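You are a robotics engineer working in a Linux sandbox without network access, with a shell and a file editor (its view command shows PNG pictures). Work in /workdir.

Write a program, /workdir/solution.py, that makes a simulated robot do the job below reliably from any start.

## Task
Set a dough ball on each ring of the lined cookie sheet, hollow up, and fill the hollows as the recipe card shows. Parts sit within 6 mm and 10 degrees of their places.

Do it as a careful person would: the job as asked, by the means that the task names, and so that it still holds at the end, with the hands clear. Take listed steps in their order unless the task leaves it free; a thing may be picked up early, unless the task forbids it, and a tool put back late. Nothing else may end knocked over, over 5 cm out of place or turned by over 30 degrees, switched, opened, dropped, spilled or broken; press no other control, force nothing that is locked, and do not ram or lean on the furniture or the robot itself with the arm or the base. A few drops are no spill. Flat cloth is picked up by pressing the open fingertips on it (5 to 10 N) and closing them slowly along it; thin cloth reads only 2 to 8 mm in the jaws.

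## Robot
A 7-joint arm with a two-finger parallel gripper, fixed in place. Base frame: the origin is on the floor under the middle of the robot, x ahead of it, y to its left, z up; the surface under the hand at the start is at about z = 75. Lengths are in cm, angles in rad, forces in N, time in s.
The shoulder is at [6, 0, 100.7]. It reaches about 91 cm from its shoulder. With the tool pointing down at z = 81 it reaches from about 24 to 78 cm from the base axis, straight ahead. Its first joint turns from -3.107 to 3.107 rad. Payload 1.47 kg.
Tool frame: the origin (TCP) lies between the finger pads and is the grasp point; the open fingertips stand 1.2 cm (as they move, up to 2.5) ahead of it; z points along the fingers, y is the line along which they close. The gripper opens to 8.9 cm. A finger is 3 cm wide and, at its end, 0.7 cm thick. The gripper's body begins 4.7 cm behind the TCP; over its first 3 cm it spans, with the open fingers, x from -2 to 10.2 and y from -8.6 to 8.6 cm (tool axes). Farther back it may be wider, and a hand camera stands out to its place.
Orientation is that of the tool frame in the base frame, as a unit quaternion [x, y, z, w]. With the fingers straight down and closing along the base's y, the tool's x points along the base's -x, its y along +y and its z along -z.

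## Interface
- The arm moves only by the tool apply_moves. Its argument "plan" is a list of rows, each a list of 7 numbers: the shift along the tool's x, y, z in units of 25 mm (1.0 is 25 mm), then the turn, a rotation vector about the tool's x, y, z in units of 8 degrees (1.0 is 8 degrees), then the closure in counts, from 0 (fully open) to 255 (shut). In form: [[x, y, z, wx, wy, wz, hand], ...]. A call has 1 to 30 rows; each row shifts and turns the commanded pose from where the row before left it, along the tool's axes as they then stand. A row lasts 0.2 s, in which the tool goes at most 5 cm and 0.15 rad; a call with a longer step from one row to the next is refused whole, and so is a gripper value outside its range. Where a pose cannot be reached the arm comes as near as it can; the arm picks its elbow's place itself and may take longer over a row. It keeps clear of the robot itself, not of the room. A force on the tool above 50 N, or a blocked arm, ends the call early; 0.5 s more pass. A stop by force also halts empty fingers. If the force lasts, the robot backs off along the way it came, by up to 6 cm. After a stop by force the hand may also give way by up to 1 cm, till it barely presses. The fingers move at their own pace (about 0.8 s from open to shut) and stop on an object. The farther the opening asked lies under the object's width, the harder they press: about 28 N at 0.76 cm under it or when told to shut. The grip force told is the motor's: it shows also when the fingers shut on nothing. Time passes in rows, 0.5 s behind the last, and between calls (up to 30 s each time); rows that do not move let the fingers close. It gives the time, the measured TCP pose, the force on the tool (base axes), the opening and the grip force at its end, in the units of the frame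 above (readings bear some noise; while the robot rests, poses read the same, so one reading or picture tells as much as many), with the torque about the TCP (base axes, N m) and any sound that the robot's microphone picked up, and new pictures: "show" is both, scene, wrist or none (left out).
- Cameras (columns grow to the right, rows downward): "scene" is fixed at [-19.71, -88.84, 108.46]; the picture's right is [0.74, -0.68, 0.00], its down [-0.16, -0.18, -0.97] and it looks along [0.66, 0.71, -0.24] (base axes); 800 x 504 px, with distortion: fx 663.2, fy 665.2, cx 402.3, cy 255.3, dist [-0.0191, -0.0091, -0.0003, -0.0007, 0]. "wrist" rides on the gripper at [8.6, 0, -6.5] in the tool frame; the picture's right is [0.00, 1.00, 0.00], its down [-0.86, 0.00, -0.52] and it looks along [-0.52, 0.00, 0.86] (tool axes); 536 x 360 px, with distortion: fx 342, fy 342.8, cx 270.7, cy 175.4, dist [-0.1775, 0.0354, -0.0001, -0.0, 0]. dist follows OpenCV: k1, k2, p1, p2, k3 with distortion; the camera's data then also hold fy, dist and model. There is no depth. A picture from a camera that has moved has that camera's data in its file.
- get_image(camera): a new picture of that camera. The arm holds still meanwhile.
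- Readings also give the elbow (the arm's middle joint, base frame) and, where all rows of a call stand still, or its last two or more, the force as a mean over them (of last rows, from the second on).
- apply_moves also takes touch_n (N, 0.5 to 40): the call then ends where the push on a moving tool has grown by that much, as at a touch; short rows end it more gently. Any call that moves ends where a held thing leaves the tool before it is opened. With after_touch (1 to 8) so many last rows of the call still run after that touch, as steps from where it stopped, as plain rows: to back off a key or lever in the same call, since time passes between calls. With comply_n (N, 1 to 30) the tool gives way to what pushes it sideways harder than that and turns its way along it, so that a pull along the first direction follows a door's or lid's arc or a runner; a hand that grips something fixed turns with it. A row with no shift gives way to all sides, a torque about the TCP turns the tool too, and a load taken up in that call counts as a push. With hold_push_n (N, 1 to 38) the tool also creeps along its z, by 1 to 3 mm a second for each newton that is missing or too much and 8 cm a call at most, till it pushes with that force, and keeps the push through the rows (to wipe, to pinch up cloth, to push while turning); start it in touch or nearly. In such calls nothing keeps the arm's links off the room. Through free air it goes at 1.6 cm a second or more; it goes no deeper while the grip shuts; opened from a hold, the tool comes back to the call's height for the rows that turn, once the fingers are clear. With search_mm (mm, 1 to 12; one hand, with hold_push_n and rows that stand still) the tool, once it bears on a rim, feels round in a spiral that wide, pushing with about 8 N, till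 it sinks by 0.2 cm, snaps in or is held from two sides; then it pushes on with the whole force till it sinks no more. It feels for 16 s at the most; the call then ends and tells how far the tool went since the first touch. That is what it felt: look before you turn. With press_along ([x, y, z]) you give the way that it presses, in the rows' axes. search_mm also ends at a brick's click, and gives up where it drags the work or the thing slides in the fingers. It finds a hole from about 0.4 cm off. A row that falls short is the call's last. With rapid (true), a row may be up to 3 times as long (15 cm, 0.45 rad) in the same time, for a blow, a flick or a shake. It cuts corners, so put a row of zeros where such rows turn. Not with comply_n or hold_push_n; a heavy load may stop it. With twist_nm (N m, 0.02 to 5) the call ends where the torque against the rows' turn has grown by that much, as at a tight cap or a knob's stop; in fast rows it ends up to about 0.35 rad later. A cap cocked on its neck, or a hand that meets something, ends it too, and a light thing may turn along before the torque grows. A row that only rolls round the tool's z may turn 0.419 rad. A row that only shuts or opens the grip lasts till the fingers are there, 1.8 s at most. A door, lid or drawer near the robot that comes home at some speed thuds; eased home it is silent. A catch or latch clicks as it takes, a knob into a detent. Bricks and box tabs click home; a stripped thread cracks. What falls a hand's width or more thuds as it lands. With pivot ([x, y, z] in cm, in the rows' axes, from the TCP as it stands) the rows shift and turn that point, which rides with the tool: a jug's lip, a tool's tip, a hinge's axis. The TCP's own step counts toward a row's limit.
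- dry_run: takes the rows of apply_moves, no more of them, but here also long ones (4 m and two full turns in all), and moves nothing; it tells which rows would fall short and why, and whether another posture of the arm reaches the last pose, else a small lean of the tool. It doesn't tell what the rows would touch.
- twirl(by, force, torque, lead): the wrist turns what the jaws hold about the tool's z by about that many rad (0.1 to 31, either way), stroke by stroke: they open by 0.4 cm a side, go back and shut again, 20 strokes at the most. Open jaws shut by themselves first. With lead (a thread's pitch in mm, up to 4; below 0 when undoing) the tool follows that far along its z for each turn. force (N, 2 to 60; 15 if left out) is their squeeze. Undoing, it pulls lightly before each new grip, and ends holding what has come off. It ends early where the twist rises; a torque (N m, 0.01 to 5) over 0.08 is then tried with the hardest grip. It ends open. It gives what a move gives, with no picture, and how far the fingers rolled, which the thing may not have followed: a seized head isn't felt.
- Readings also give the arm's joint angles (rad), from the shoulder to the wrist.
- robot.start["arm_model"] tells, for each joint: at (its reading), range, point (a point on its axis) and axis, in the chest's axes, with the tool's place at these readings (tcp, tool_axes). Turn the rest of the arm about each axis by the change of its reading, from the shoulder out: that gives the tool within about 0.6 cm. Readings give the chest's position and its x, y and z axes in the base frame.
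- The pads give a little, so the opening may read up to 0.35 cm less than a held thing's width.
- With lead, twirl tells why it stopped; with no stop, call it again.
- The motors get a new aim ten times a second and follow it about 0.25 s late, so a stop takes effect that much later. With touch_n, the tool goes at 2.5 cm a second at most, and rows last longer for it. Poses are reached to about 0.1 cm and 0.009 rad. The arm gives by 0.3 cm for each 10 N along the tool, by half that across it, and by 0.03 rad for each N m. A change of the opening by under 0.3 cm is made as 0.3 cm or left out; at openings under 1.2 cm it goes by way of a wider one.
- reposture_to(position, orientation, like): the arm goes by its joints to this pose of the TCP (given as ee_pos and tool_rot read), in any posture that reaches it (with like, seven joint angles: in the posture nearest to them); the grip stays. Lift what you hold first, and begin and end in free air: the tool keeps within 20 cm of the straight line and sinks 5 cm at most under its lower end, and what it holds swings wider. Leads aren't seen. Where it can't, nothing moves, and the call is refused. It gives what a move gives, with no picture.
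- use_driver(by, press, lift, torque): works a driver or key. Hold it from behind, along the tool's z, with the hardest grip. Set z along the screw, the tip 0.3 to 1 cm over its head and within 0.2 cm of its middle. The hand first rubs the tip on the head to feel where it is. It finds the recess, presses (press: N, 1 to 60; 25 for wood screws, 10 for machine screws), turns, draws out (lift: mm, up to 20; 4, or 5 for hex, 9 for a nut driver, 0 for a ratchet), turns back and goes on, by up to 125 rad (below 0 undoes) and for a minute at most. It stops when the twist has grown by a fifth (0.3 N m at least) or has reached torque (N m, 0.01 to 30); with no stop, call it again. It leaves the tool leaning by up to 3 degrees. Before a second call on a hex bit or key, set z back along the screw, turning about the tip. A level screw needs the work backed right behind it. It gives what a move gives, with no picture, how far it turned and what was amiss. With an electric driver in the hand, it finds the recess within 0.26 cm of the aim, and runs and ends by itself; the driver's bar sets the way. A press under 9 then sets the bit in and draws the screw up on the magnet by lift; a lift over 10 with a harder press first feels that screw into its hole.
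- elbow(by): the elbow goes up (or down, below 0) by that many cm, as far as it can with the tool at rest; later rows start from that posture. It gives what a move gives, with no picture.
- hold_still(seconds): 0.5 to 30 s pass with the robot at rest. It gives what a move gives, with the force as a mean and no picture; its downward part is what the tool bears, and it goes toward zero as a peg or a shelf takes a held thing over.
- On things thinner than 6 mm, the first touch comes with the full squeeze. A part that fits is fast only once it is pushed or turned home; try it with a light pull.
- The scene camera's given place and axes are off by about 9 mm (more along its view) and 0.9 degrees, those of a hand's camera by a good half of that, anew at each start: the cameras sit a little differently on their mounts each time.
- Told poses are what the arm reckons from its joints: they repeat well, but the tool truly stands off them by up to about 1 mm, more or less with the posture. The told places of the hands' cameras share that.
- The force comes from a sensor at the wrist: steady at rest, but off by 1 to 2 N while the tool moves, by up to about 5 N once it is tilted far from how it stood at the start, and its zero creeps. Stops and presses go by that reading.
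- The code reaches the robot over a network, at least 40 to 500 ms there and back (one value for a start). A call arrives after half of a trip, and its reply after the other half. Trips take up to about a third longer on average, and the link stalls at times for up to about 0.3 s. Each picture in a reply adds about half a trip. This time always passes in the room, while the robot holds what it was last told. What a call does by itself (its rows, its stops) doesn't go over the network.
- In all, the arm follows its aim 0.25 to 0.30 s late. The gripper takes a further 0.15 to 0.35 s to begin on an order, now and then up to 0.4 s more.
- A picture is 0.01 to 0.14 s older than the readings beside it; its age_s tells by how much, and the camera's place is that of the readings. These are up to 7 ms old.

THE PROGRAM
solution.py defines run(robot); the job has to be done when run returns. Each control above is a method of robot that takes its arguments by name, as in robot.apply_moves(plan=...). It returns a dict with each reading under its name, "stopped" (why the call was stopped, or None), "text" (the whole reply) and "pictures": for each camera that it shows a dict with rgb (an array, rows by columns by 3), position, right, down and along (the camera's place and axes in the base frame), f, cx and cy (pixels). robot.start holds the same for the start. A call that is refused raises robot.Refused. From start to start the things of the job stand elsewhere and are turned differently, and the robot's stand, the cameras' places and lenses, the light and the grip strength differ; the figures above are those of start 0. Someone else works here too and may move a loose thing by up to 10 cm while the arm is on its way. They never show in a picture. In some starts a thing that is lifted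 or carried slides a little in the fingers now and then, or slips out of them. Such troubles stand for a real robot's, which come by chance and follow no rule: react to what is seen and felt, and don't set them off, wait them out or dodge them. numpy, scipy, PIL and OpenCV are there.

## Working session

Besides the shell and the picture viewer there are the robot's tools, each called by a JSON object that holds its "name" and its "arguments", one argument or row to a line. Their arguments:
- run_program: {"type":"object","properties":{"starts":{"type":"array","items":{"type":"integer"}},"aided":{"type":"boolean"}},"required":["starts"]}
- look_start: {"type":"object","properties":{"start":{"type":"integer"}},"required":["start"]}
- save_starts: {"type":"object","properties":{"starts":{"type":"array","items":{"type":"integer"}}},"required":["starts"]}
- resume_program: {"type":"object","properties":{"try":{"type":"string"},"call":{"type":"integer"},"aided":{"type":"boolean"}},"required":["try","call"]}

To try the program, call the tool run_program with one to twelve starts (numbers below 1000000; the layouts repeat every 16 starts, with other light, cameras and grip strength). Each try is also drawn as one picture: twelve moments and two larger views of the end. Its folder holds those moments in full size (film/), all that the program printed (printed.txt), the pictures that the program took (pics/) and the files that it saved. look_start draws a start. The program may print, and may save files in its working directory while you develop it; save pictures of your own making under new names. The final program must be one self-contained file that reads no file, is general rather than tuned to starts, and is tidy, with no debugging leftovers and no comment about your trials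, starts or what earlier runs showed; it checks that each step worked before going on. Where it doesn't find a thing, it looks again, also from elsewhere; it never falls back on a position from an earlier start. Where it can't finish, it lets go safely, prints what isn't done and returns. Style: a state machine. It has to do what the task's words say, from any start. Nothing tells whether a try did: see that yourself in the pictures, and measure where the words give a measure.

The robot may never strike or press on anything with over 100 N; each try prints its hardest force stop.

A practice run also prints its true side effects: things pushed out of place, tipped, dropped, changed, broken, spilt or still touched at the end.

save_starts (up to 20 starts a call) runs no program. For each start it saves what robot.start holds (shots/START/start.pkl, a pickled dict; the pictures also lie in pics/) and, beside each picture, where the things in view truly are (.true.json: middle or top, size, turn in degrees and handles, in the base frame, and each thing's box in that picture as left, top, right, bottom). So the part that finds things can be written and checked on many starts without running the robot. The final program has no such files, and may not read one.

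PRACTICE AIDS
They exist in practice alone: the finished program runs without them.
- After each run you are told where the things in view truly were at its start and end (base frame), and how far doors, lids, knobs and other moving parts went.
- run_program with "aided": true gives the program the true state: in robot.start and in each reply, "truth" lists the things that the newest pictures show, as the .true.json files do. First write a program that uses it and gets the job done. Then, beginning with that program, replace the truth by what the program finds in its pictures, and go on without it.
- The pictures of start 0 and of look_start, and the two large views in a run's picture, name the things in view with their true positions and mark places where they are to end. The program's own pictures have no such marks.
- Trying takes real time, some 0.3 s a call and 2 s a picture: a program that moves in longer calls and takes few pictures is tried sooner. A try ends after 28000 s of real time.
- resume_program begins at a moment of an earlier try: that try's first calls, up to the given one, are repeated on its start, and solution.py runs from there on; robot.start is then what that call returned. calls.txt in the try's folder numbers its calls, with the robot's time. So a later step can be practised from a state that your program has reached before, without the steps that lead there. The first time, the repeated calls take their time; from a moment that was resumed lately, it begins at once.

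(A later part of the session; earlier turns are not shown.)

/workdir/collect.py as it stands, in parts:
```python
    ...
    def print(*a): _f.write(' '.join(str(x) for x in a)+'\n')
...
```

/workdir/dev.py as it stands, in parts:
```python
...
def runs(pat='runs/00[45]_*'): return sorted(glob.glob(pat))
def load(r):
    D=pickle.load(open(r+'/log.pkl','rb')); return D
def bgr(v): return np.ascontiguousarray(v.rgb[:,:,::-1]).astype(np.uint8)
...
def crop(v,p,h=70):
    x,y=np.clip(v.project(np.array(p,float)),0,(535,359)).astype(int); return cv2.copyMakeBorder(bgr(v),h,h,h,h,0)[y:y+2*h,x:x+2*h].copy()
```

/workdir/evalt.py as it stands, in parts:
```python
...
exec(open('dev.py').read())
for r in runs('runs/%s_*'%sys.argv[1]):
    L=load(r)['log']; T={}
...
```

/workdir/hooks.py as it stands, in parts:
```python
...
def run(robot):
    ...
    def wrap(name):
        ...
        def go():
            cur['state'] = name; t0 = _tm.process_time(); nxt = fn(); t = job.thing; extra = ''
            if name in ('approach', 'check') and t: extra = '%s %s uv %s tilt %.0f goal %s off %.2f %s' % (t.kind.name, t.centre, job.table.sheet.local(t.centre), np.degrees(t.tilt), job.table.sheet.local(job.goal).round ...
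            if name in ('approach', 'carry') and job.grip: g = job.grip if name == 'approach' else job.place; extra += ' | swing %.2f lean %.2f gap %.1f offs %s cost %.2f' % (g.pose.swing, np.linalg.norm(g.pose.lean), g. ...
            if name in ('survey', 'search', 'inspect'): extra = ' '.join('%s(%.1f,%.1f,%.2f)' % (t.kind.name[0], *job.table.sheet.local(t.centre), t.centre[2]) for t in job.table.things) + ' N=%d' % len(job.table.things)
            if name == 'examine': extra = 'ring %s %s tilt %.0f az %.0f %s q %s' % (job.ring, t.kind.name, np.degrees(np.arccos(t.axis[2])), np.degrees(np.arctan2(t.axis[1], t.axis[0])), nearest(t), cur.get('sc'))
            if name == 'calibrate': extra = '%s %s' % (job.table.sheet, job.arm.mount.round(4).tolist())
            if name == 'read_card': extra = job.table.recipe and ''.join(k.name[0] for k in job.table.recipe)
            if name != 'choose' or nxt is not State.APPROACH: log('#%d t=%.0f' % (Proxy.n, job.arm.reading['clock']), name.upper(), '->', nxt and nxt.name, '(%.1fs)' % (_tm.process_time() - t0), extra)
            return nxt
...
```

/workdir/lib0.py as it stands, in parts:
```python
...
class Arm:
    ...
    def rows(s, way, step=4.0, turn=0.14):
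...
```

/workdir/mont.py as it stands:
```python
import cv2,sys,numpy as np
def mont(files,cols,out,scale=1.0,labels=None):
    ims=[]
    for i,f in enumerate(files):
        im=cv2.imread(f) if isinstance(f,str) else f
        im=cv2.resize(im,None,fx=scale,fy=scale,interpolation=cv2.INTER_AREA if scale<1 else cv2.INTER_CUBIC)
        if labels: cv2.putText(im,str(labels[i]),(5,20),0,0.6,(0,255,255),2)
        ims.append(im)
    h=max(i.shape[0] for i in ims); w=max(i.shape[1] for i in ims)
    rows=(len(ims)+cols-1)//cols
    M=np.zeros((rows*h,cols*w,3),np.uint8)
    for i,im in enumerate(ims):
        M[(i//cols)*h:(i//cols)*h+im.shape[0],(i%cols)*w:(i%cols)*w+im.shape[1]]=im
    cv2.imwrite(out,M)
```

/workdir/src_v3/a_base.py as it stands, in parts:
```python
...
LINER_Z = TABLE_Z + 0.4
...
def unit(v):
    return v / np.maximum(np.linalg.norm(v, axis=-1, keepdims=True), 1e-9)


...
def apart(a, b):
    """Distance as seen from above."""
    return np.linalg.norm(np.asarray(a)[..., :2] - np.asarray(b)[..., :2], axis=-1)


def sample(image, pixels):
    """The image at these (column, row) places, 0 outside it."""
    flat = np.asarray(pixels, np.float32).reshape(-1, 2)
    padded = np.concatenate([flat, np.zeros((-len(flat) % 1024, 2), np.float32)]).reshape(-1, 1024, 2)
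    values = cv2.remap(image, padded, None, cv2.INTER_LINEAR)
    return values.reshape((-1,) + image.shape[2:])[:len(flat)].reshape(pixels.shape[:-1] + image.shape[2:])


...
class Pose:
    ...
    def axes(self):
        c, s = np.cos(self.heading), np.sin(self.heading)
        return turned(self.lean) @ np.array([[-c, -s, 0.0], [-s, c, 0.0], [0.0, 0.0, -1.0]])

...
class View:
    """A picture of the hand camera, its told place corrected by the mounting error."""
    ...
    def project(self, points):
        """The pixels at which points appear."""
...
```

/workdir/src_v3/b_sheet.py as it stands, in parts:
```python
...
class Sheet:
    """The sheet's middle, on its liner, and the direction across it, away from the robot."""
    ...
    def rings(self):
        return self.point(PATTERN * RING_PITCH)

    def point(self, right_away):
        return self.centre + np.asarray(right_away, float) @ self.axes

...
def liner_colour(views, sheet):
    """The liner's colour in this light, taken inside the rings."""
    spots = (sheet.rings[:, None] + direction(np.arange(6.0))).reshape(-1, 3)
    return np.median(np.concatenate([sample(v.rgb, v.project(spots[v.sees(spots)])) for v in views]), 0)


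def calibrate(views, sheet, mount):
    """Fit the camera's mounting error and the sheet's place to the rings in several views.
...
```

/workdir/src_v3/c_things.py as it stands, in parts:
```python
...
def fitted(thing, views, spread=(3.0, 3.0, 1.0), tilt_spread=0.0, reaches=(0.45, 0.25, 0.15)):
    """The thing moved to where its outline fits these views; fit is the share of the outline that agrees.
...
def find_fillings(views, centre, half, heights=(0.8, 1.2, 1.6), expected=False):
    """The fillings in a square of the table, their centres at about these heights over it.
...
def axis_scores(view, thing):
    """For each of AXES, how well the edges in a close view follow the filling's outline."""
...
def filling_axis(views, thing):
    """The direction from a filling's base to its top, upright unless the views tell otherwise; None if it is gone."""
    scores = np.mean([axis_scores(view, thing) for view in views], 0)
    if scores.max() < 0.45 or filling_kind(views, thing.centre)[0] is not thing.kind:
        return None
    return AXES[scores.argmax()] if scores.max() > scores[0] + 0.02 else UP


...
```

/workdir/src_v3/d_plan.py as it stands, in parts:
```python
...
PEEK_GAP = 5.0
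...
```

{"name": "run_program", "arguments": {
  "starts": [60,61,62,63,64,65,66,67]
}}

```text
start 60: the program ran to its end; ended at 1103 s after 531 calls; force stops 0; side effects: none; picture: runs/036_start60/film.png
truly, at the start (base frame, cm): lined cookie sheet middle [52.7, 25.9, 75.7], turned -45.0 degrees; thumbprint dough ball middle [17.1, 51.6, 77.2], turned -45.0 degrees; thumbprint dough ball middle [22.0, 46.7, 77.2], turned 2.0 degrees; thumbprint dough ball middle [25.5, 40.5, 77.2], turned -42.0 degrees; thumbprint dough ball middle [22.0, 56.5, 77.2], turned 96.0 degrees; thumbprint dough ball middle [28.4, 34.5, 76.8], turned 56.0 degrees; thumbprint dough ball middle [26.9, 51.6, 77.2], turned -170.0 degrees; thumbprint dough ball middle [31.8, 46.7, 77.2], turned -123.0 degrees; thumbprint dough ball middle [26.9, 61.4, 77.2], turned 33.0 degrees; thumbprint dough ball middle [36.7, 41.8, 77.2], turned -29.0 degrees; thumbprint dough ball middle [38.8, 55.1, 76.9], turned -93.0 degrees; hazelnut middle [77.4, 11.0, 75.8], turned 127.0 degrees; candied cherry middle [79.7, -4.8, 75.8], turned 158.0 degrees; white chocolate drop middle [74.7, 14.7, 75.8], turned -174.0 degrees; white chocolate drop middle [61.4, 7.1, 76.6], turned 160.0 degrees; hazelnut middle [58.7, 4.7, 76.6], turned -169.0 degrees
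truly, at the end (base frame, cm): lined cookie sheet middle [52.7, 25.9, 75.7], turned -45.0 degrees; thumbprint dough ball middle [51.9, 35.8, 76.6], turned -77.0 degrees; thumbprint dough ball middle [50.0, 28.5, 76.6], turned 0.0 degrees; thumbprint dough ball middle [55.4, 23.4, 76.6], turned -43.0 degrees; thumbprint dough ball middle [42.9, 26.5, 76.6], turned 72.0 degrees; thumbprint dough ball middle [62.5, 25.4, 76.6], turned 7.0 degrees; thumbprint dough ball middle [57.2, 30.5, 76.6], turned 12.0 degrees; thumbprint dough ball middle [53.5, 16.2, 76.6], turned -138.0 degrees; thumbprint dough ball middle [44.8, 33.7, 76.6], turned 7.0 degrees; thumbprint dough ball middle [60.6, 18.2, 76.6], turned -14.0 degrees; thumbprint dough ball middle [48.3, 21.5, 76.6], turned 110.0 degrees; hazelnut middle [51.9, 35.8, 78.0], turned 153.0 degrees; candied cherry middle [57.1, 30.4, 78.0], turned -173.0 degrees; white chocolate drop middle [44.9, 33.6, 78.0], turned -176.0 degrees; white chocolate drop middle [60.7, 18.2, 78.0], turned 163.0 degrees; hazelnut middle [55.3, 23.4, 78.0], turned -165.0 degrees

start 61: the program ran to its end; ended at 1559 s after 740 calls; force stops 0; side effects: none; picture: runs/036_start61/film.png
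truly, at the start (base frame, cm): lined cookie sheet middle [51.6, 24.1, 75.7], turned -45.0 degrees; thumbprint dough ball middle [14.6, 41.6, 76.8], turned 71.0 degrees; thumbprint dough ball middle [23.0, 59.1, 77.2], turned 72.0 degrees; thumbprint dough ball middle [19.1, 35.9, 76.7], turned 151.0 degrees; thumbprint dough ball middle [38.4, 42.3, 77.2], turned -49.0 degrees; thumbprint dough ball middle [29.1, 32.6, 77.2], turned 142.0 degrees; thumbprint dough ball middle [27.1, 44.9, 77.2], turned -39.0 degrees; thumbprint dough ball middle [17.9, 52.6, 77.2], turned 3.0 degrees; thumbprint dough ball middle [29.3, 52.1, 77.2], turned -77.0 degrees; thumbprint dough ball middle [34.0, 37.4, 77.2], turned -30.0 degrees; thumbprint dough ball middle [34.1, 47.1, 77.2], turned 17.0 degrees; hazelnut middle [58.9, -2.3, 75.9], turned -113.0 degrees; candied cherry middle [79.9, -3.6, 76.6], turned -30.0 degrees; white chocolate drop middle [64.1, 10.2, 75.8], turned -142.0 degrees; white chocolate drop middle [75.9, -10.2, 75.8], turned -130.0 degrees; hazelnut middle [67.9, 8.7, 76.6], turned -166.0 degrees
truly, at the end (base frame, cm): lined cookie sheet middle [51.6, 24.1, 75.7], turned -45.0 degrees; thumbprint dough ball middle [49.0, 26.7, 76.6], turned -161.0 degrees; thumbprint dough ball middle [43.8, 32.1, 76.6], turned 70.0 degrees; thumbprint dough ball middle [50.9, 34.0, 76.6], turned 125.0 degrees; thumbprint dough ball middle [52.3, 14.3, 76.6], turned -79.0 degrees; thumbprint dough ball middle [61.4, 23.4, 76.6], turned 134.0 degrees; thumbprint dough ball middle [56.2, 28.6, 76.6], turned -55.0 degrees; thumbprint dough ball middle [41.8, 24.6, 76.6], turned 1.0 degrees; thumbprint dough ball middle [47.1, 19.6, 76.6], turned -96.0 degrees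; thumbprint dough ball middle [59.5, 16.2, 76.6], turned -21.0 degrees; thumbprint dough ball middle [54.2, 21.4, 76.6], turned 19.0 degrees; hazelnut middle [49.0, 26.6, 78.0], turned -112.0 degrees; candied cherry middle [56.2, 28.6, 78.0], turned -114.0 degrees; white chocolate drop middle [61.4, 23.4, 78.0], turned -105.0 degrees; white chocolate drop middle [43.8, 32.2, 78.0], turned -128.0 degrees; hazelnut middle [54.1, 21.4, 78.0], turned -162.0 degrees

start 62: the program ran to its end; ended at 1483 s after 699 calls; force stops 0; side effects: none; picture: runs/036_start62/film.png
truly, at the start (base frame, cm): lined cookie sheet middle [43.5, -14.5, 75.7], turned -90.0 degrees; thumbprint dough ball middle [31.1, 24.8, 77.2], turned -168.0 degrees; thumbprint dough ball middle [29.7, 9.4, 76.9], turned 100.0 degrees; thumbprint dough ball middle [33.3, 15.5, 77.2], turned 7.0 degrees; thumbprint dough ball middle [45.4, 31.4, 77.2], turned 8.0 degrees; thumbprint dough ball middle [48.6, 6.4, 77.2], turned 111.0 degrees; thumbprint dough ball middle [38.5, 29.5, 77.2], turned -124.0 degrees; thumbprint dough ball middle [31.1, 32.3, 77.2], turned 26.0 degrees; thumbprint dough ball middle [46.8, 23.1, 77.2], turned -118.0 degrees; thumbprint dough ball middle [40.9, 14.4, 77.2], turned 156.0 degrees; thumbprint dough ball middle [49.3, 14.9, 77.2], turned -39.0 degrees; hazelnut middle [30.1, -33.2, 75.8], turned 37.0 degrees; candied cherry middle [48.6, -45.6, 75.8], turned -170.0 degrees; white chocolate drop middle [46.4, -56.0, 75.8], turned -130.0 degrees; white chocolate drop middle [38.4, -45.7, 76.6], turned 59.0 degrees; hazelnut middle [42.4, -43.3, 76.6], turned 139.0 degrees
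truly, at the end (base frame, cm): lined cookie sheet middle [43.5, -14.5, 75.7], turned -90.0 degrees; thumbprint dough ball middle [43.4, -10.8, 76.6], turned -169.0 degrees; thumbprint dough ball middle [37.1, -21.9, 76.6], turned -138.0 degrees; thumbprint dough ball middle [50.0, -14.5, 76.6], turned -28.0 degrees; thumbprint dough ball middle [37.3, -7.1, 76.6], turned -30.0 degrees; thumbprint dough ball middle [43.6, -25.7, 76.6], turned 129.0 degrees; thumbprint dough ball middle [50.0, -7.1, 76.6], turned 102.0 degrees; thumbprint dough ball middle [43.6, -3.3, 76.6], turned 28.0 degrees; thumbprint dough ball middle [37.1, -14.6, 76.6], turned -60.0 degrees; thumbprint dough ball middle [50.0, -22.0, 76.6], turned 123.0 degrees; thumbprint dough ball middle [43.5, -18.2, 76.6], turned -39.0 degrees; hazelnut middle [50.1, -7.1, 78.0], turned -34.0 degrees; candied cherry middle [37.1, -14.6, 78.0], turned -176.0 degrees; white chocolate drop middle [43.6, -3.4, 78.0], turned -124.0 degrees; white chocolate drop middle [50.0, -22.0, 78.0], turned 30.0 degrees; hazelnut middle [37.1, -21.9, 78.0], turned 147.0 degrees

start 63: the program ran to its end; ended at 1512 s after 690 calls; force stops 0; side effects: none; picture: runs/036_start63/film.png
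truly, at the start (base frame, cm): lined cookie sheet middle [45.3, 26.4, 75.7], turned -45.0 degrees; thumbprint dough ball middle [5.1, 51.3, 77.2], turned -113.0 degrees; thumbprint dough ball middle [13.0, 46.2, 77.2], turned 4.0 degrees; thumbprint dough ball middle [18.0, 41.5, 77.2], turned 51.0 degrees; thumbprint dough ball middle [16.1, 63.2, 77.2], turned 16.0 degrees; thumbprint dough ball middle [21.3, 34.8, 77.2], turned -28.0 degrees; thumbprint dough ball middle [34.0, 45.5, 77.2], turned 171.0 degrees; thumbprint dough ball middle [10.7, 56.9, 77.2], turned -29.0 degrees; thumbprint dough ball middle [18.5, 55.2, 77.2], turned -9.0 degrees; thumbprint dough ball middle [27.8, 41.8, 77.2], turned -27.0 degrees; thumbprint dough ball middle [27.4, 51.5, 77.2], turned 20.0 degrees; hazelnut middle [67.3, 3.0, 76.6], turned -168.0 degrees; candied cherry middle [70.2, 12.5, 75.8], turned 55.0 degrees; white chocolate drop middle [70.6, -8.8, 75.8], turned -113.0 degrees; white chocolate drop middle [64.0, -11.2, 75.8], turned -122.0 degrees; hazelnut middle [60.6, 2.2, 76.6], turned 46.0 degrees
truly, at the end (base frame, cm): lined cookie sheet middle [45.3, 26.4, 75.7], turned -45.0 degrees; thumbprint dough ball middle [37.4, 34.2, 76.6], turned -111.0 degrees; thumbprint dough ball middle [40.7, 21.8, 76.6], turned -33.0 degrees; thumbprint dough ball middle [49.7, 30.9, 76.6], turned 26.0 degrees; thumbprint dough ball middle [35.4, 27.0, 76.6], turned -18.0 degrees; thumbprint dough ball middle [46.0, 16.6, 76.6], turned -45.0 degrees; thumbprint dough ball middle [53.2, 18.6, 76.6], turned -178.0 degrees; thumbprint dough ball middle [44.5, 36.2, 76.6], turned -66.0 degrees; thumbprint dough ball middle [42.6, 29.0, 76.6], turned -11.0 degrees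; thumbprint dough ball middle [55.0, 25.8, 76.6], turned -62.0 degrees; thumbprint dough ball middle [47.9, 23.7, 76.6], turned 19.0 degrees; hazelnut middle [46.0, 16.6, 78.0], turned -173.0 degrees; candied cherry middle [40.8, 21.9, 78.0], turned 59.0 degrees; white chocolate drop middle [35.4, 27.0, 78.0], turned 48.0 degrees; white chocolate drop middle [54.9, 25.8, 78.0], turned -178.0 degrees; hazelnut middle [47.9, 23.8, 78.0], turned 49.0 degrees

start 64: the program ran to its end; ended at 1262 s after 632 calls; force stops 0; side effects: none; picture: runs/036_start64/film.png
truly, at the start (base frame, cm): lined cookie sheet middle [41.3, -20.1, 75.7], turned -92.0 degrees; thumbprint dough ball middle [29.9, 28.6, 76.6], turned 84.0 degrees; thumbprint dough ball middle [51.4, 24.9, 77.2], turned -172.0 degrees; thumbprint dough ball middle [52.3, 2.9, 76.8], turned -88.0 degrees; thumbprint dough ball middle [42.6, 23.2, 77.2], turned -33.0 degrees; thumbprint dough ball middle [34.0, 3.8, 77.2], turned 96.0 degrees; thumbprint dough ball middle [50.1, 9.6, 77.2], turned -74.0 degrees; thumbprint dough ball middle [41.1, 10.5, 77.2], turned -170.0 degrees; thumbprint dough ball middle [51.2, 17.2, 77.2], turned -10.0 degrees; thumbprint dough ball middle [43.5, 2.8, 77.2], turned 47.0 degrees; thumbprint dough ball middle [34.0, 17.5, 77.2], turned -125.0 degrees; hazelnut middle [42.7, -42.2, 76.6], turned -172.0 degrees; candied cherry middle [41.7, -52.0, 76.6], turned -68.0 degrees; white chocolate drop middle [46.0, -56.3, 76.6], turned -74.0 degrees; white chocolate drop middle [37.4, -44.0, 76.6], turned -122.0 degrees; hazelnut middle [49.6, -47.7, 75.7], turned 145.0 degrees
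truly, at the end (base frame, cm): lined cookie sheet middle [41.3, -20.1, 75.7], turned -92.0 degrees; thumbprint dough ball middle [41.8, -8.9, 76.6], turned 124.0 degrees; thumbprint dough ball middle [35.4, -12.4, 76.6], turned 32.0 degrees; thumbprint dough ball middle [34.6, -27.2, 76.6], turned 129.0 degrees; thumbprint dough ball middle [48.1, -13.0, 76.6], turned 39.0 degrees; thumbprint dough ball middle [47.4, -27.8, 76.6], turned 58.0 degrees; thumbprint dough ball middle [35.0, -19.8, 76.6], turned 162.0 degrees; thumbprint dough ball middle [41.1, -23.8, 76.6], turned -169.0 degrees; thumbprint dough ball middle [41.5, -16.4, 76.6], turned -51.0 degrees; thumbprint dough ball middle [40.9, -31.1, 76.6], turned 70.0 degrees; thumbprint dough ball middle [47.8, -20.4, 76.6], turned 54.0 degrees; hazelnut middle [41.2, -23.8, 78.0], turned -178.0 degrees; candied cherry middle [35.0, -19.9, 78.0], turned -70.0 degrees; white chocolate drop middle [41.8, -9.0, 78.0], turned -63.0 degrees; white chocolate drop middle [35.4, -12.5, 78.0], turned -120.0 degrees; hazelnut middle [48.0, -13.0, 78.0], turned -109.0 degrees

start 65: the program ran to its end; ended at 1273 s after 618 calls; force stops 0; side effects: none; picture: runs/036_start65/film.png
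truly, at the start (base frame, cm): lined cookie sheet middle [44.5, 24.1, 75.7], turned -45.0 degrees; thumbprint dough ball middle [6.3, 47.9, 77.2], turned -46.0 degrees; thumbprint dough ball middle [11.0, 42.9, 77.2], turned 1.0 degrees; thumbprint dough ball middle [14.6, 35.5, 77.2], turned -46.0 degrees; thumbprint dough ball middle [9.9, 56.2, 77.2], turned -66.0 degrees; thumbprint dough ball middle [24.7, 33.1, 77.2], turned 131.0 degrees; thumbprint dough ball middle [16.2, 61.2, 77.2], turned 132.0 degrees; thumbprint dough ball middle [20.8, 42.7, 77.2], turned -124.0 degrees; thumbprint dough ball middle [20.2, 54.9, 77.2], turned 101.0 degrees; thumbprint dough ball middle [25.8, 47.5, 77.2], turned 17.0 degrees; hazelnut middle [55.4, 4.7, 76.6], turned -110.0 degrees; candied cherry middle [59.1, -5.4, 76.6], turned 96.0 degrees; white chocolate drop middle [69.4, -9.2, 75.8], turned 135.0 degrees; white chocolate drop middle [69.6, -4.8, 76.6], turned 32.0 degrees; hazelnut middle [63.4, 12.0, 75.8], turned 32.0 degrees; candied cherry middle [65.0, -13.9, 75.8], turned 134.0 degrees
truly, at the end (base frame, cm): lined cookie sheet middle [44.5, 24.1, 75.7], turned -45.0 degrees; thumbprint dough ball middle [43.8, 33.9, 76.6], turned -90.0 degrees; thumbprint dough ball middle [39.9, 19.5, 76.6], turned -34.0 degrees; thumbprint dough ball middle [49.1, 28.6, 76.6], turned -76.0 degrees; thumbprint dough ball middle [36.7, 32.0, 76.6], turned -65.0 degrees; thumbprint dough ball middle [54.3, 23.3, 76.6], turned 96.0 degrees; thumbprint dough ball middle [34.8, 24.7, 76.6], turned 96.0 degrees; thumbprint dough ball middle [47.2, 21.5, 76.6], turned -126.0 degrees; thumbprint dough ball middle [41.8, 26.7, 76.6], turned 103.0 degrees; thumbprint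 dough ball middle [52.4, 16.2, 76.6], turned -54.0 degrees; thumbprint dough ball middle [45.2, 14.4, 76.6], turned -3.0 degrees; hazelnut middle [45.2, 14.4, 78.0], turned -104.0 degrees; candied cherry middle [40.1, 19.4, 78.0], turned 95.0 degrees; white chocolate drop middle [34.7, 24.8, 78.0], turned 131.0 degrees; white chocolate drop middle [36.7, 32.0, 78.0], turned 27.0 degrees; hazelnut middle [47.1, 21.5, 78.0], turned 35.0 degrees

start 66: the program ran to its end; ended at 1722 s after 803 calls; force stops 0; side effects: none; picture: runs/036_start66/film.png
truly, at the start (base frame, cm): lined cookie sheet middle [48.1, 20.5, 75.7], turned -45.0 degrees; thumbprint dough ball middle [9.0, 44.1, 77.2], turned -132.0 degrees; thumbprint dough ball middle [14.9, 39.6, 77.2], turned 2.0 degrees; thumbprint dough ball middle [19.8, 34.8, 77.2], turned 49.0 degrees; thumbprint dough ball middle [11.7, 53.8, 76.7], turned -62.0 degrees; thumbprint dough ball middle [21.3, 26.5, 76.7], turned 130.0 degrees; thumbprint dough ball middle [19.8, 44.5, 77.2], turned -170.0 degrees; thumbprint dough ball middle [36.0, 38.7, 77.2], turned 0.0 degrees; thumbprint dough ball middle [23.2, 53.3, 77.2], turned -108.0 degrees; thumbprint dough ball middle [25.5, 38.5, 77.2], turned 57.0 degrees; thumbprint dough ball middle [30.6, 49.1, 76.9], turned -20.0 degrees; hazelnut middle [62.6, 4.3, 76.6], turned -122.0 degrees; candied cherry middle [75.7, -11.6, 75.8], turned 46.0 degrees; white chocolate drop middle [60.6, -4.7, 76.6], turned -45.0 degrees; white chocolate drop middle [76.3, -5.2, 76.6], turned 126.0 degrees; hazelnut middle [67.6, 1.8, 76.6], turned -117.0 degrees
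truly, at the end (base frame, cm): lined cookie sheet middle [48.1, 20.5, 75.7], turned -45.0 degrees; thumbprint dough ball middle [47.4, 30.3, 76.6], turned -170.0 degrees; thumbprint dough ball middle [45.4, 23.1, 76.6], turned 1.0 degrees; thumbprint dough ball middle [50.6, 17.8, 76.6], turned 48.0 degrees; thumbprint dough ball middle [40.2, 28.2, 76.6], turned -60.0 degrees; thumbprint dough ball middle [57.7, 19.8, 76.6], turned 84.0 degrees; thumbprint dough ball middle [52.6, 25.0, 76.6], turned 62.0 degrees; thumbprint dough ball middle [55.9, 12.6, 76.6], turned 17.0 degrees; thumbprint dough ball middle [38.3, 21.3, 76.6], turned -138.0 degrees; thumbprint dough ball middle [48.7, 10.7, 76.6], turned 40.0 degrees; thumbprint dough ball middle [43.6, 16.0, 76.6], turned 151.0 degrees; hazelnut middle [50.7, 17.7, 78.0], turned -132.0 degrees; candied cherry middle [43.5, 16.0, 78.0], turned 150.0 degrees; white chocolate drop middle [55.9, 12.6, 78.0], turned -41.0 degrees; white chocolate drop middle [57.7, 19.9, 78.0], turned 55.0 degrees; hazelnut middle [48.7, 10.8, 78.0], turned -115.0 degrees

start 67: the program ran to its end; ended at 1841 s after 791 calls; force stops 0; side effects: none; picture: runs/036_start67/film.png
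truly, at the start (base frame, cm): lined cookie sheet middle [48.1, 20.5, 75.7], turned -45.0 degrees; thumbprint dough ball middle [18.6, 59.5, 76.9], turned -124.0 degrees; thumbprint dough ball middle [7.2, 41.4, 76.8], turned 3.0 degrees; thumbprint dough ball middle [19.8, 34.8, 77.2], turned 49.0 degrees; thumbprint dough ball middle [12.0, 54.3, 76.6], turned 36.0 degrees; thumbprint dough ball middle [24.7, 29.9, 77.2], turned 143.0 degrees; thumbprint dough ball middle [14.2, 38.5, 77.2], turned -138.0 degrees; thumbprint dough ball middle [24.7, 39.6, 77.2], turned -123.0 degrees; thumbprint dough ball middle [18.7, 46.2, 77.2], turned -150.0 degrees; thumbprint dough ball middle [33.9, 35.5, 77.2], turned 64.0 degrees; thumbprint dough ball middle [31.4, 43.0, 77.2], turned 139.0 degrees; hazelnut middle [63.7, 10.0, 75.8], turned 73.0 degrees; candied cherry middle [75.2, 4.3, 75.8], turned -44.0 degrees; white chocolate drop middle [71.7, -18.7, 75.8], turned 19.0 degrees; white chocolate drop middle [63.6, -3.3, 76.6], turned -123.0 degrees; hazelnut middle [57.0, 2.9, 75.8], turned 144.0 degrees
truly, at the end (base frame, cm): lined cookie sheet middle [48.1, 20.5, 75.7], turned -45.0 degrees; thumbprint dough ball middle [38.3, 21.2, 76.6], turned 125.0 degrees; thumbprint dough ball middle [47.4, 30.3, 76.6], turned -35.0 degrees; thumbprint dough ball middle [52.6, 25.0, 76.6], turned 28.0 degrees; thumbprint dough ball middle [40.1, 28.5, 76.6], turned 35.0 degrees; thumbprint dough ball middle [57.8, 19.7, 76.6], turned 110.0 degrees; thumbprint dough ball middle [43.5, 15.9, 76.6], turned -169.0 degrees; thumbprint dough ball middle [50.6, 17.8, 76.6], turned -126.0 degrees; thumbprint dough ball middle [45.5, 23.1, 76.6], turned -148.0 degrees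; thumbprint dough ball middle [55.9, 12.6, 76.6], turned 82.0 degrees; thumbprint dough ball middle [48.7, 10.7, 76.6], turned 125.0 degrees; hazelnut middle [45.5, 23.1, 78.0], turned 75.0 degrees; candied cherry middle [43.4, 16.0, 78.0], turned 142.0 degrees; white chocolate drop middle [57.9, 19.8, 78.0], turned 0.0 degrees; white chocolate drop middle [55.8, 12.5, 78.0], turned -117.0 degrees; hazelnut middle [50.7, 17.9, 78.0], turned 139.0 degrees
```

```bash
cd /workdir && cmp solution.py sol_v3_final.py && echo same; ls runs/036_start60 runs/036_start60/film; ls runs/036_start60/pics | wc -l; ls runs/036_start60/pics | tail -8; for r in runs/036_*; do echo $r $(wc -c < $r/printed.txt); done
```

```text
same
runs/036_start60:
calls.txt
film
film.png
pics
printed.txt
solution.py

runs/036_start60/film:
00_0s.png
01_42s.png
02_92s.png
03_126s.png
04_184s.png
05_259s.png
06_357s.png
07_496s.png
08_685s.png
09_803s.png
10_945s.png
11_1103s.png
260
578_wrist.json
578_wrist.png
580_wrist.json
580_wrist.png
582_wrist.json
582_wrist.png
584_wrist.json
584_wrist.png
runs/036_start60 0
runs/036_start61 0
runs/036_start62 0
runs/036_start63 0
runs/036_start64 0
runs/036_start65 0
runs/036_start66 0
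runs/036_start67 0
```

View /workdir/runs/036_start60/film.png

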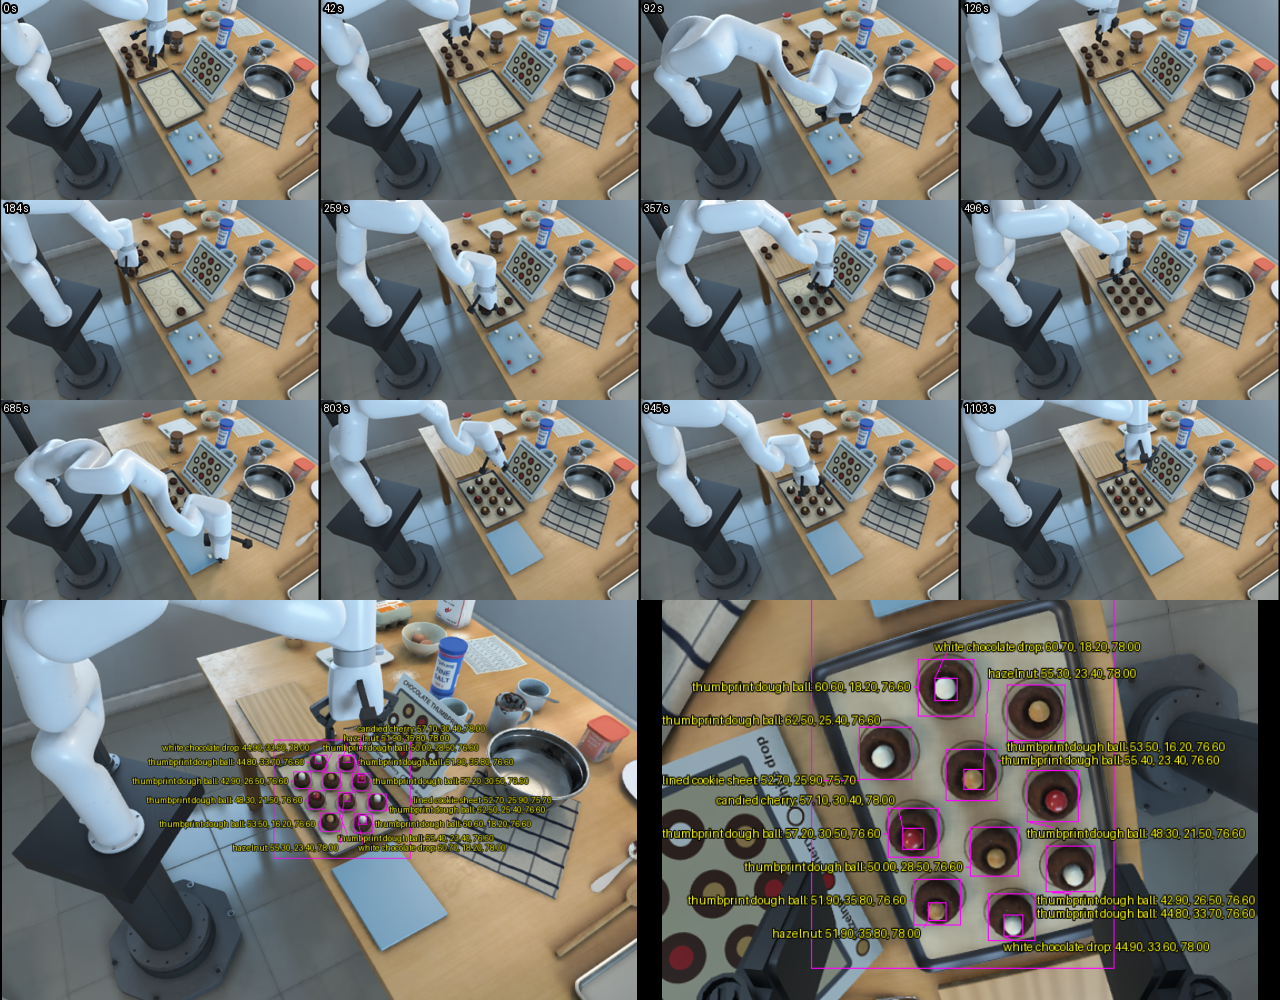

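```bash
cd /workdir && cat runs/036_start60/pics/584_wrist.json; ls runs/036_start60/pics/*.png | head -14 | xargs -n1 basename | tr '\n' ' '; echo; grep get_image runs/036_start60/calls.txt | head -10; grep -c get_image runs/036_start60/calls.txt; ls runs/036_start60/pics/*.png | wc -l; cut -d' ' -f4- runs/036_*/calls.txt | sort | uniq -c
```

```text
{"position": [59.79, 16.91, 101.98], "right": [-0.8702, -0.4927, -0.0029], "down": [-0.4717, 0.8314, 0.2939], "along": [-0.1425, 0.257, -0.9559], "f": 342.0, "cx": 270.7, "cy": 175.4, "fy": 342.8, "dist": [-0.1775, 0.0354, -0.0001, -0.0, 0], "model": "radial", "age_s": 0.032}000_scene.png 000_wrist.png 004_wrist.png 007_wrist.png 009_wrist.png 012_wrist.png 014_wrist.png 017_wrist.png 019_wrist.png 022_wrist.png 024_wrist.png 027_wrist.png 029_wrist.png 032_wrist.png 
4 4.3 s get_image
6 7.9 s get_image
8 9.7 s get_image
10 14.2 s get_image
12 18.8 s get_image
14 22.2 s get_image
16 24.9 s get_image
18 28.2 s get_image
20 31.9 s get_image
22 35.4 s get_image
128
130
   4185 apply_moves
     68 elbow
   1243 get_image
      8 reposture_to
```

```bash
cd /workdir && cat > ends_truth.py <<'P'
# sheet (x, y, turn), balls (x, y ...), listed fillings (kind x y); every ball z was 76.6 and every filling z 78.0
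END={
60:((52.7,25.9,-45),'51.9 35.8 50.0 28.5 55.4 23.4 42.9 26.5 62.5 25.4 57.2 30.5 53.5 16.2 44.8 33.7 60.6 18.2 48.3 21.5','h 51.9 35.8 c 57.1 30.4 w 44.9 33.6 w 60.7 18.2 h 55.3 23.4'),
61:((51.6,24.1,-45),'49.0 26.7 43.8 32.1 50.9 34.0 52.3 14.3 61.4 23.4 56.2 28.6 41.8 24.6 47.1 19.6 59.5 16.2 54.2 21.4','h 49.0 26.6 c 56.2 28.6 w 61.4 23.4 w 43.8 32.2 h 54.1 21.4'),
62:((43.5,-14.5,-90),'43.4 -10.8 37.1 -21.9 50.0 -14.5 37.3 -7.1 43.6 -25.7 50.0 -7.1 43.6 -3.3 37.1 -14.6 50.0 -22.0 43.5 -18.2','h 50.1 -7.1 c 37.1 -14.6 w 43.6 -3.4 w 50.0 -22.0 h 37.1 -21.9'),
63:((45.3,26.4,-45),'37.4 34.2 40.7 21.8 49.7 30.9 35.4 27.0 46.0 16.6 53.2 18.6 44.5 36.2 42.6 29.0 55.0 25.8 47.9 23.7','h 46.0 16.6 c 40.8 21.9 w 35.4 27.0 w 54.9 25.8 h 47.9 23.8'),
64:((41.3,-20.1,-92),'41.8 -8.9 35.4 -12.4 34.6 -27.2 48.1 -13.0 47.4 -27.8 35.0 -19.8 41.1 -23.8 41.5 -16.4 40.9 -31.1 47.8 -20.4','h 41.2 -23.8 c 35.0 -19.9 w 41.8 -9.0 w 35.4 -12.5 h 48.0 -13.0'),
65:((44.5,24.1,-45),'43.8 33.9 39.9 19.5 49.1 28.6 36.7 32.0 54.3 23.3 34.8 24.7 47.2 21.5 41.8 26.7 52.4 16.2 45.2 14.4','h 45.2 14.4 c 40.1 19.4 w 34.7 24.8 w 36.7 32.0 h 47.1 21.5'),
66:((48.1,20.5,-45),'47.4 30.3 45.4 23.1 50.6 17.8 40.2 28.2 57.7 19.8 52.6 25.0 55.9 12.6 38.3 21.3 48.7 10.7 43.6 16.0','h 50.7 17.7 c 43.5 16.0 w 55.9 12.6 w 57.7 19.9 h 48.7 10.8'),
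67:((48.1,20.5,-45),'38.3 21.2 47.4 30.3 52.6 25.0 40.1 28.5 57.8 19.7 43.5 15.9 50.6 17.8 45.5 23.1 55.9 12.6 48.7 10.7','h 45.5 23.1 c 43.4 16.0 w 57.9 19.8 w 55.8 12.5 h 50.7 17.9'),
}
P
cat > evalu.py <<'P'
import json
exec(open('dev.py').read()); exec(open('ends_truth.py').read())
def pic(f):
    p=json.load(open(f[:-4]+'.json')); p['rgb']=cv2.imread(f)[:,:,::-1]; return p
tops=[]; rows=[]
for r in runs('runs/%s_*'%sys.argv[1]):
    n=int(r.split('start')[1]); (x,y,turn),b,f=END[n]; S=Sheet(np.array([x,y,LINER_Z]),np.radians(turn+90))
    b=np.array(b.split(),float).reshape(-1,2); f=f.split(); fk=f[::3]; f=np.array([f[1::3],f[2::3]],float).T
    F=sorted(glob.glob(r+'/pics/*_wrist.png'),key=lambda s:int(os.path.basename(s).split('_')[0]))[1:]
    cal=[View(pic(g),np.zeros(6),8.87,np.ones(3)) for g in F[2:8]]
    S2,m,w=calibrate(cal,S,np.zeros(6)); S2,m,w=calibrate(cal,S2,m); lin=liner_colour(cal[:2],S2)
    V=[View(pic(g),m,8.87,lin) for g in F[-5:]]
    pat=''; off=[]; axes=[]; tiles=[]; nlook=[]
    P=[(g,json.load(open(g[:-4]+'.json'))) for g in F]
    for k,ring in enumerate(S2.rings):
        c=find_fillings(V,ring,1.3,(3.0,),expected=True); t=min(c,key=lambda t:apart(t.centre,ring)) if c else None
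        pat+=t.kind.name[0] if t else '?'; off.append(apart(t.centre,ring) if t else 9)
        def aimed(p):
            d=t.centre-p['position']; h=np.array(p['along']); 
            return np.linalg.norm(d)<17 and np.arccos(-unit(d)[2])>.7 and abs(unit(d)@p['right'])<.03 and unit(d)@h>.9
        cu=[View(pic(g),m,PEEK_GAP,lin) for g,p in P if aimed(p)]; nlook.append(len(cu)//3); cu=cu[-3:]
        t2=fitted(t,cu,(1,1,.002),reaches=(.35,.25)); a=filling_axis(cu,t2); axes.append(-1 if a is None else round(np.degrees(np.arccos(a[2]))))
        tiles.append(np.vstack([crop(v,t2.centre,42) for v in cu[:2]]))
    rows.append(np.hstack(tiles)); cv2.putText(rows[-1],str(n),(2,12),0,.45,(0,255,255),1)
    ok=all('hcwwhhwwch'[apart(p,S.rings).argmin()]==k for k,p in zip(fk,f))
    print(n,'ball off %.2f'%apart(S.rings[:,None],b).min(1).max(),'listed fill off %.2f'%apart(f[:,None],S.rings).min(1).max(),ok,'| seen',pat,pat=='hcwwhhwwch','off %.2f'%max(off),'tilt',max(axes),min(axes),'looks',nlook)
    u,v=np.meshgrid(np.arange(-15,15,.1),np.arange(10,-10,-.1)); Q=S2.point(np.stack([u,v],-1)); Q[...,2]=78
    im=np.ascontiguousarray(sample(bgr(V[0]),V[0].project(Q))); cv2.putText(im,str(n),(2,14),0,.5,(0,255,255),1); tops.append(im)
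while len(tops)%4: tops.append(tops[0]*0)
cv2.imwrite('v.png',np.vstack([np.hstack(tops[i:i+4]) for i in range(0,len(tops),4)]))
while len(rows)%2: rows.append(rows[0]*0)
cv2.imwrite('v2.png',np.hstack([np.vstack(rows[:len(rows)//2]),np.vstack(rows[len(rows)//2:])]))
P
timeout 560 python evalu.py 036
```

```text
60 ball off 0.20 listed fill off 0.21 True | seen hcwwhhwwch True off 0.22 tilt 36 0 looks [1, 1, 1, 1, 1, 1, 1, 1, 1, 1]
61 ball off 0.20 listed fill off 0.26 True | seen hcwwhhwwch True off 0.22 tilt 36 0 looks [2, 1, 1, 1, 1, 1, 1, 1, 1, 1]
62 ball off 0.21 listed fill off 0.19 True | seen hcwwhhwwch True off 0.26 tilt 0 0 looks [1, 2, 1, 1, 2, 1, 1, 1, 1, 1]
63 ball off 0.17 listed fill off 0.19 True | seen hcwwhhwwch True off 0.20 tilt 0 0 looks [1, 1, 2, 1, 1, 1, 1, 1, 1, 1]
64 ball off 0.26 listed fill off 0.25 True | seen hcwwhhwwch True off 0.20 tilt 0 0 looks [2, 1, 1, 1, 1, 1, 1, 1, 1, 1]
65 ball off 0.12 listed fill off 0.21 True | seen hcwwhhwwch True off 0.19 tilt 0 0 looks [1, 1, 2, 1, 1, 1, 1, 1, 1, 1]
66 ball off 0.16 listed fill off 0.19 True | seen hcwwhhwwch True off 0.20 tilt 0 0 looks [3, 1, 1, 2, 1, 1, 1, 1, 2, 1]
67 ball off 0.21 listed fill off 0.21 True | seen hcwwhhwwch True off 0.15 tilt 0 0 looks [1, 1, 2, 1, 1, 1, 1, 2, 2, 1]
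```

```bash
cd /workdir && cat > t.py <<'P'
src=open('evalu.py').read()
src=src.replace("for r in runs('runs/%s_*'%sys.argv[1]):","DBG=[]\nfor r in runs('runs/036_start6[01]'):")
src=src.replace("        tiles.append(","""        if axes[-1]>0:
            print(n,k,t.kind.name,axes[-1],[(os.path.basename(g),round(float(np.linalg.norm(t.centre-p['position'])),2)) for g,p in P if aimed(p)],t.centre,t2.centre,t2.fit)
            sc=np.mean([axis_scores(v,t2) for v in cu],0); print('  best',sc.max(),'up',sc[0],[ (round(float(s.max()),3),round(float(s[0]),3)) for s in [axis_scores(v,t2) for v in cu]])
            DBG.append(np.hstack([cv2.resize(crop(v,t2.centre,42),None,fx=3,fy=3,interpolation=cv2.INTER_CUBIC) for v in cu]))
        tiles.append(""")
src=src[:src.index('while len(tops)')]+"cv2.imwrite('v3.png',np.vstack(DBG))"
exec(src)
P
timeout 400 python t.py 036
```

```text
60 1 cherry 36 [('472_wrist.png', 8.87), ('475_wrist.png', 8.81), ('480_wrist.png', 8.82), ('488_wrist.png', 15.03)] [57.166 30.418 77.985] [57.27  30.299 77.985] 0.6416666666666667
  best 0.66980076 up 0.62502456 [(0.741, 0.644), (0.656, 0.56), (0.754, 0.671)]
60 ball off 0.20 listed fill off 0.21 True | seen hcwwhhwwch True off 0.22 tilt 36 0 looks [1, 1, 1, 1, 1, 1, 1, 1, 1, 1]
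61 1 cherry 36 [('370_wrist.png', 13.93), ('544_wrist.png', 8.8), ('547_wrist.png', 8.81), ('551_wrist.png', 8.88), ('560_wrist.png', 15.05)] [56.142 28.68  77.989] [56.246 28.572 77.989] 0.6583333333333333
  best 0.6745136 up 0.62122625 [(0.759, 0.638), (0.652, 0.552), (0.776, 0.673)]
61 ball off 0.20 listed fill off 0.26 True | seen hcwwhhwwch True off 0.22 tilt 36 0 looks [2, 1, 1, 1, 1, 1, 1, 1, 1, 1]
```

View /workdir/v3.png

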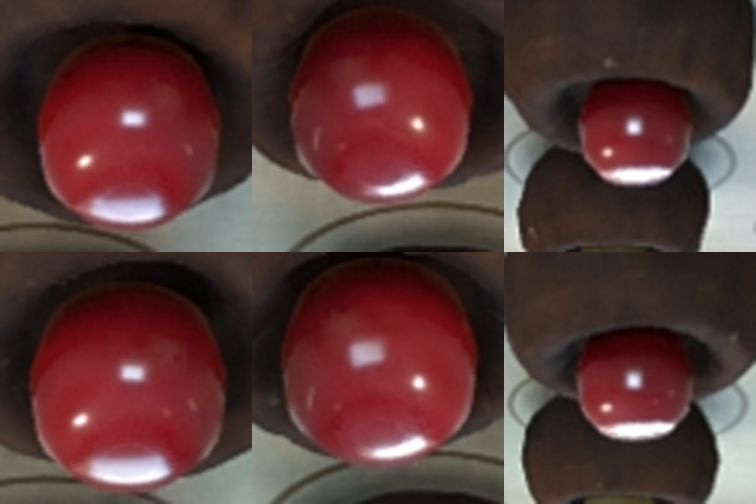

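View /workdir/v.png

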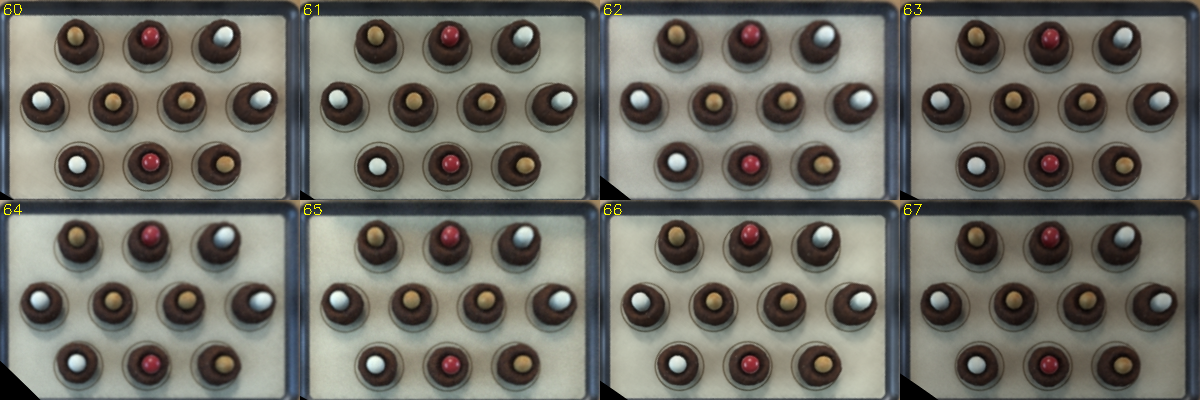

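```bash
cd /workdir && sed -i 's/np.linalg.norm(d)<17 and/np.linalg.norm(d)<12 and/' evalu.py && timeout 560 python evalu.py 036; cmp solution.py sol_v3_final.py && echo unchanged
```

```text
60 ball off 0.20 listed fill off 0.21 True | seen hcwwhhwwch True off 0.22 tilt 0 0 looks [1, 1, 1, 1, 1, 1, 1, 1, 1, 1]
61 ball off 0.20 listed fill off 0.26 True | seen hcwwhhwwch True off 0.22 tilt 0 0 looks [2, 1, 1, 1, 1, 1, 1, 1, 1, 1]
62 ball off 0.21 listed fill off 0.19 True | seen hcwwhhwwch True off 0.26 tilt 0 0 looks [1, 2, 1, 1, 2, 1, 1, 1, 1, 1]
63 ball off 0.17 listed fill off 0.19 True | seen hcwwhhwwch True off 0.20 tilt 0 0 looks [1, 1, 2, 1, 1, 1, 1, 1, 1, 1]
64 ball off 0.26 listed fill off 0.25 True | seen hcwwhhwwch True off 0.20 tilt 0 0 looks [2, 1, 1, 1, 1, 1, 1, 1, 1, 1]
65 ball off 0.12 listed fill off 0.21 True | seen hcwwhhwwch True off 0.19 tilt 0 0 looks [1, 1, 2, 1, 1, 1, 1, 1, 1, 1]
66 ball off 0.16 listed fill off 0.19 True | seen hcwwhhwwch True off 0.20 tilt 0 0 looks [3, 1, 1, 2, 1, 1, 1, 1, 2, 1]
67 ball off 0.21 listed fill off 0.21 True | seen hcwwhhwwch True off 0.15 tilt 0 0 looks [1, 1, 2, 1, 1, 1, 1, 2, 2, 1]
unchanged
```

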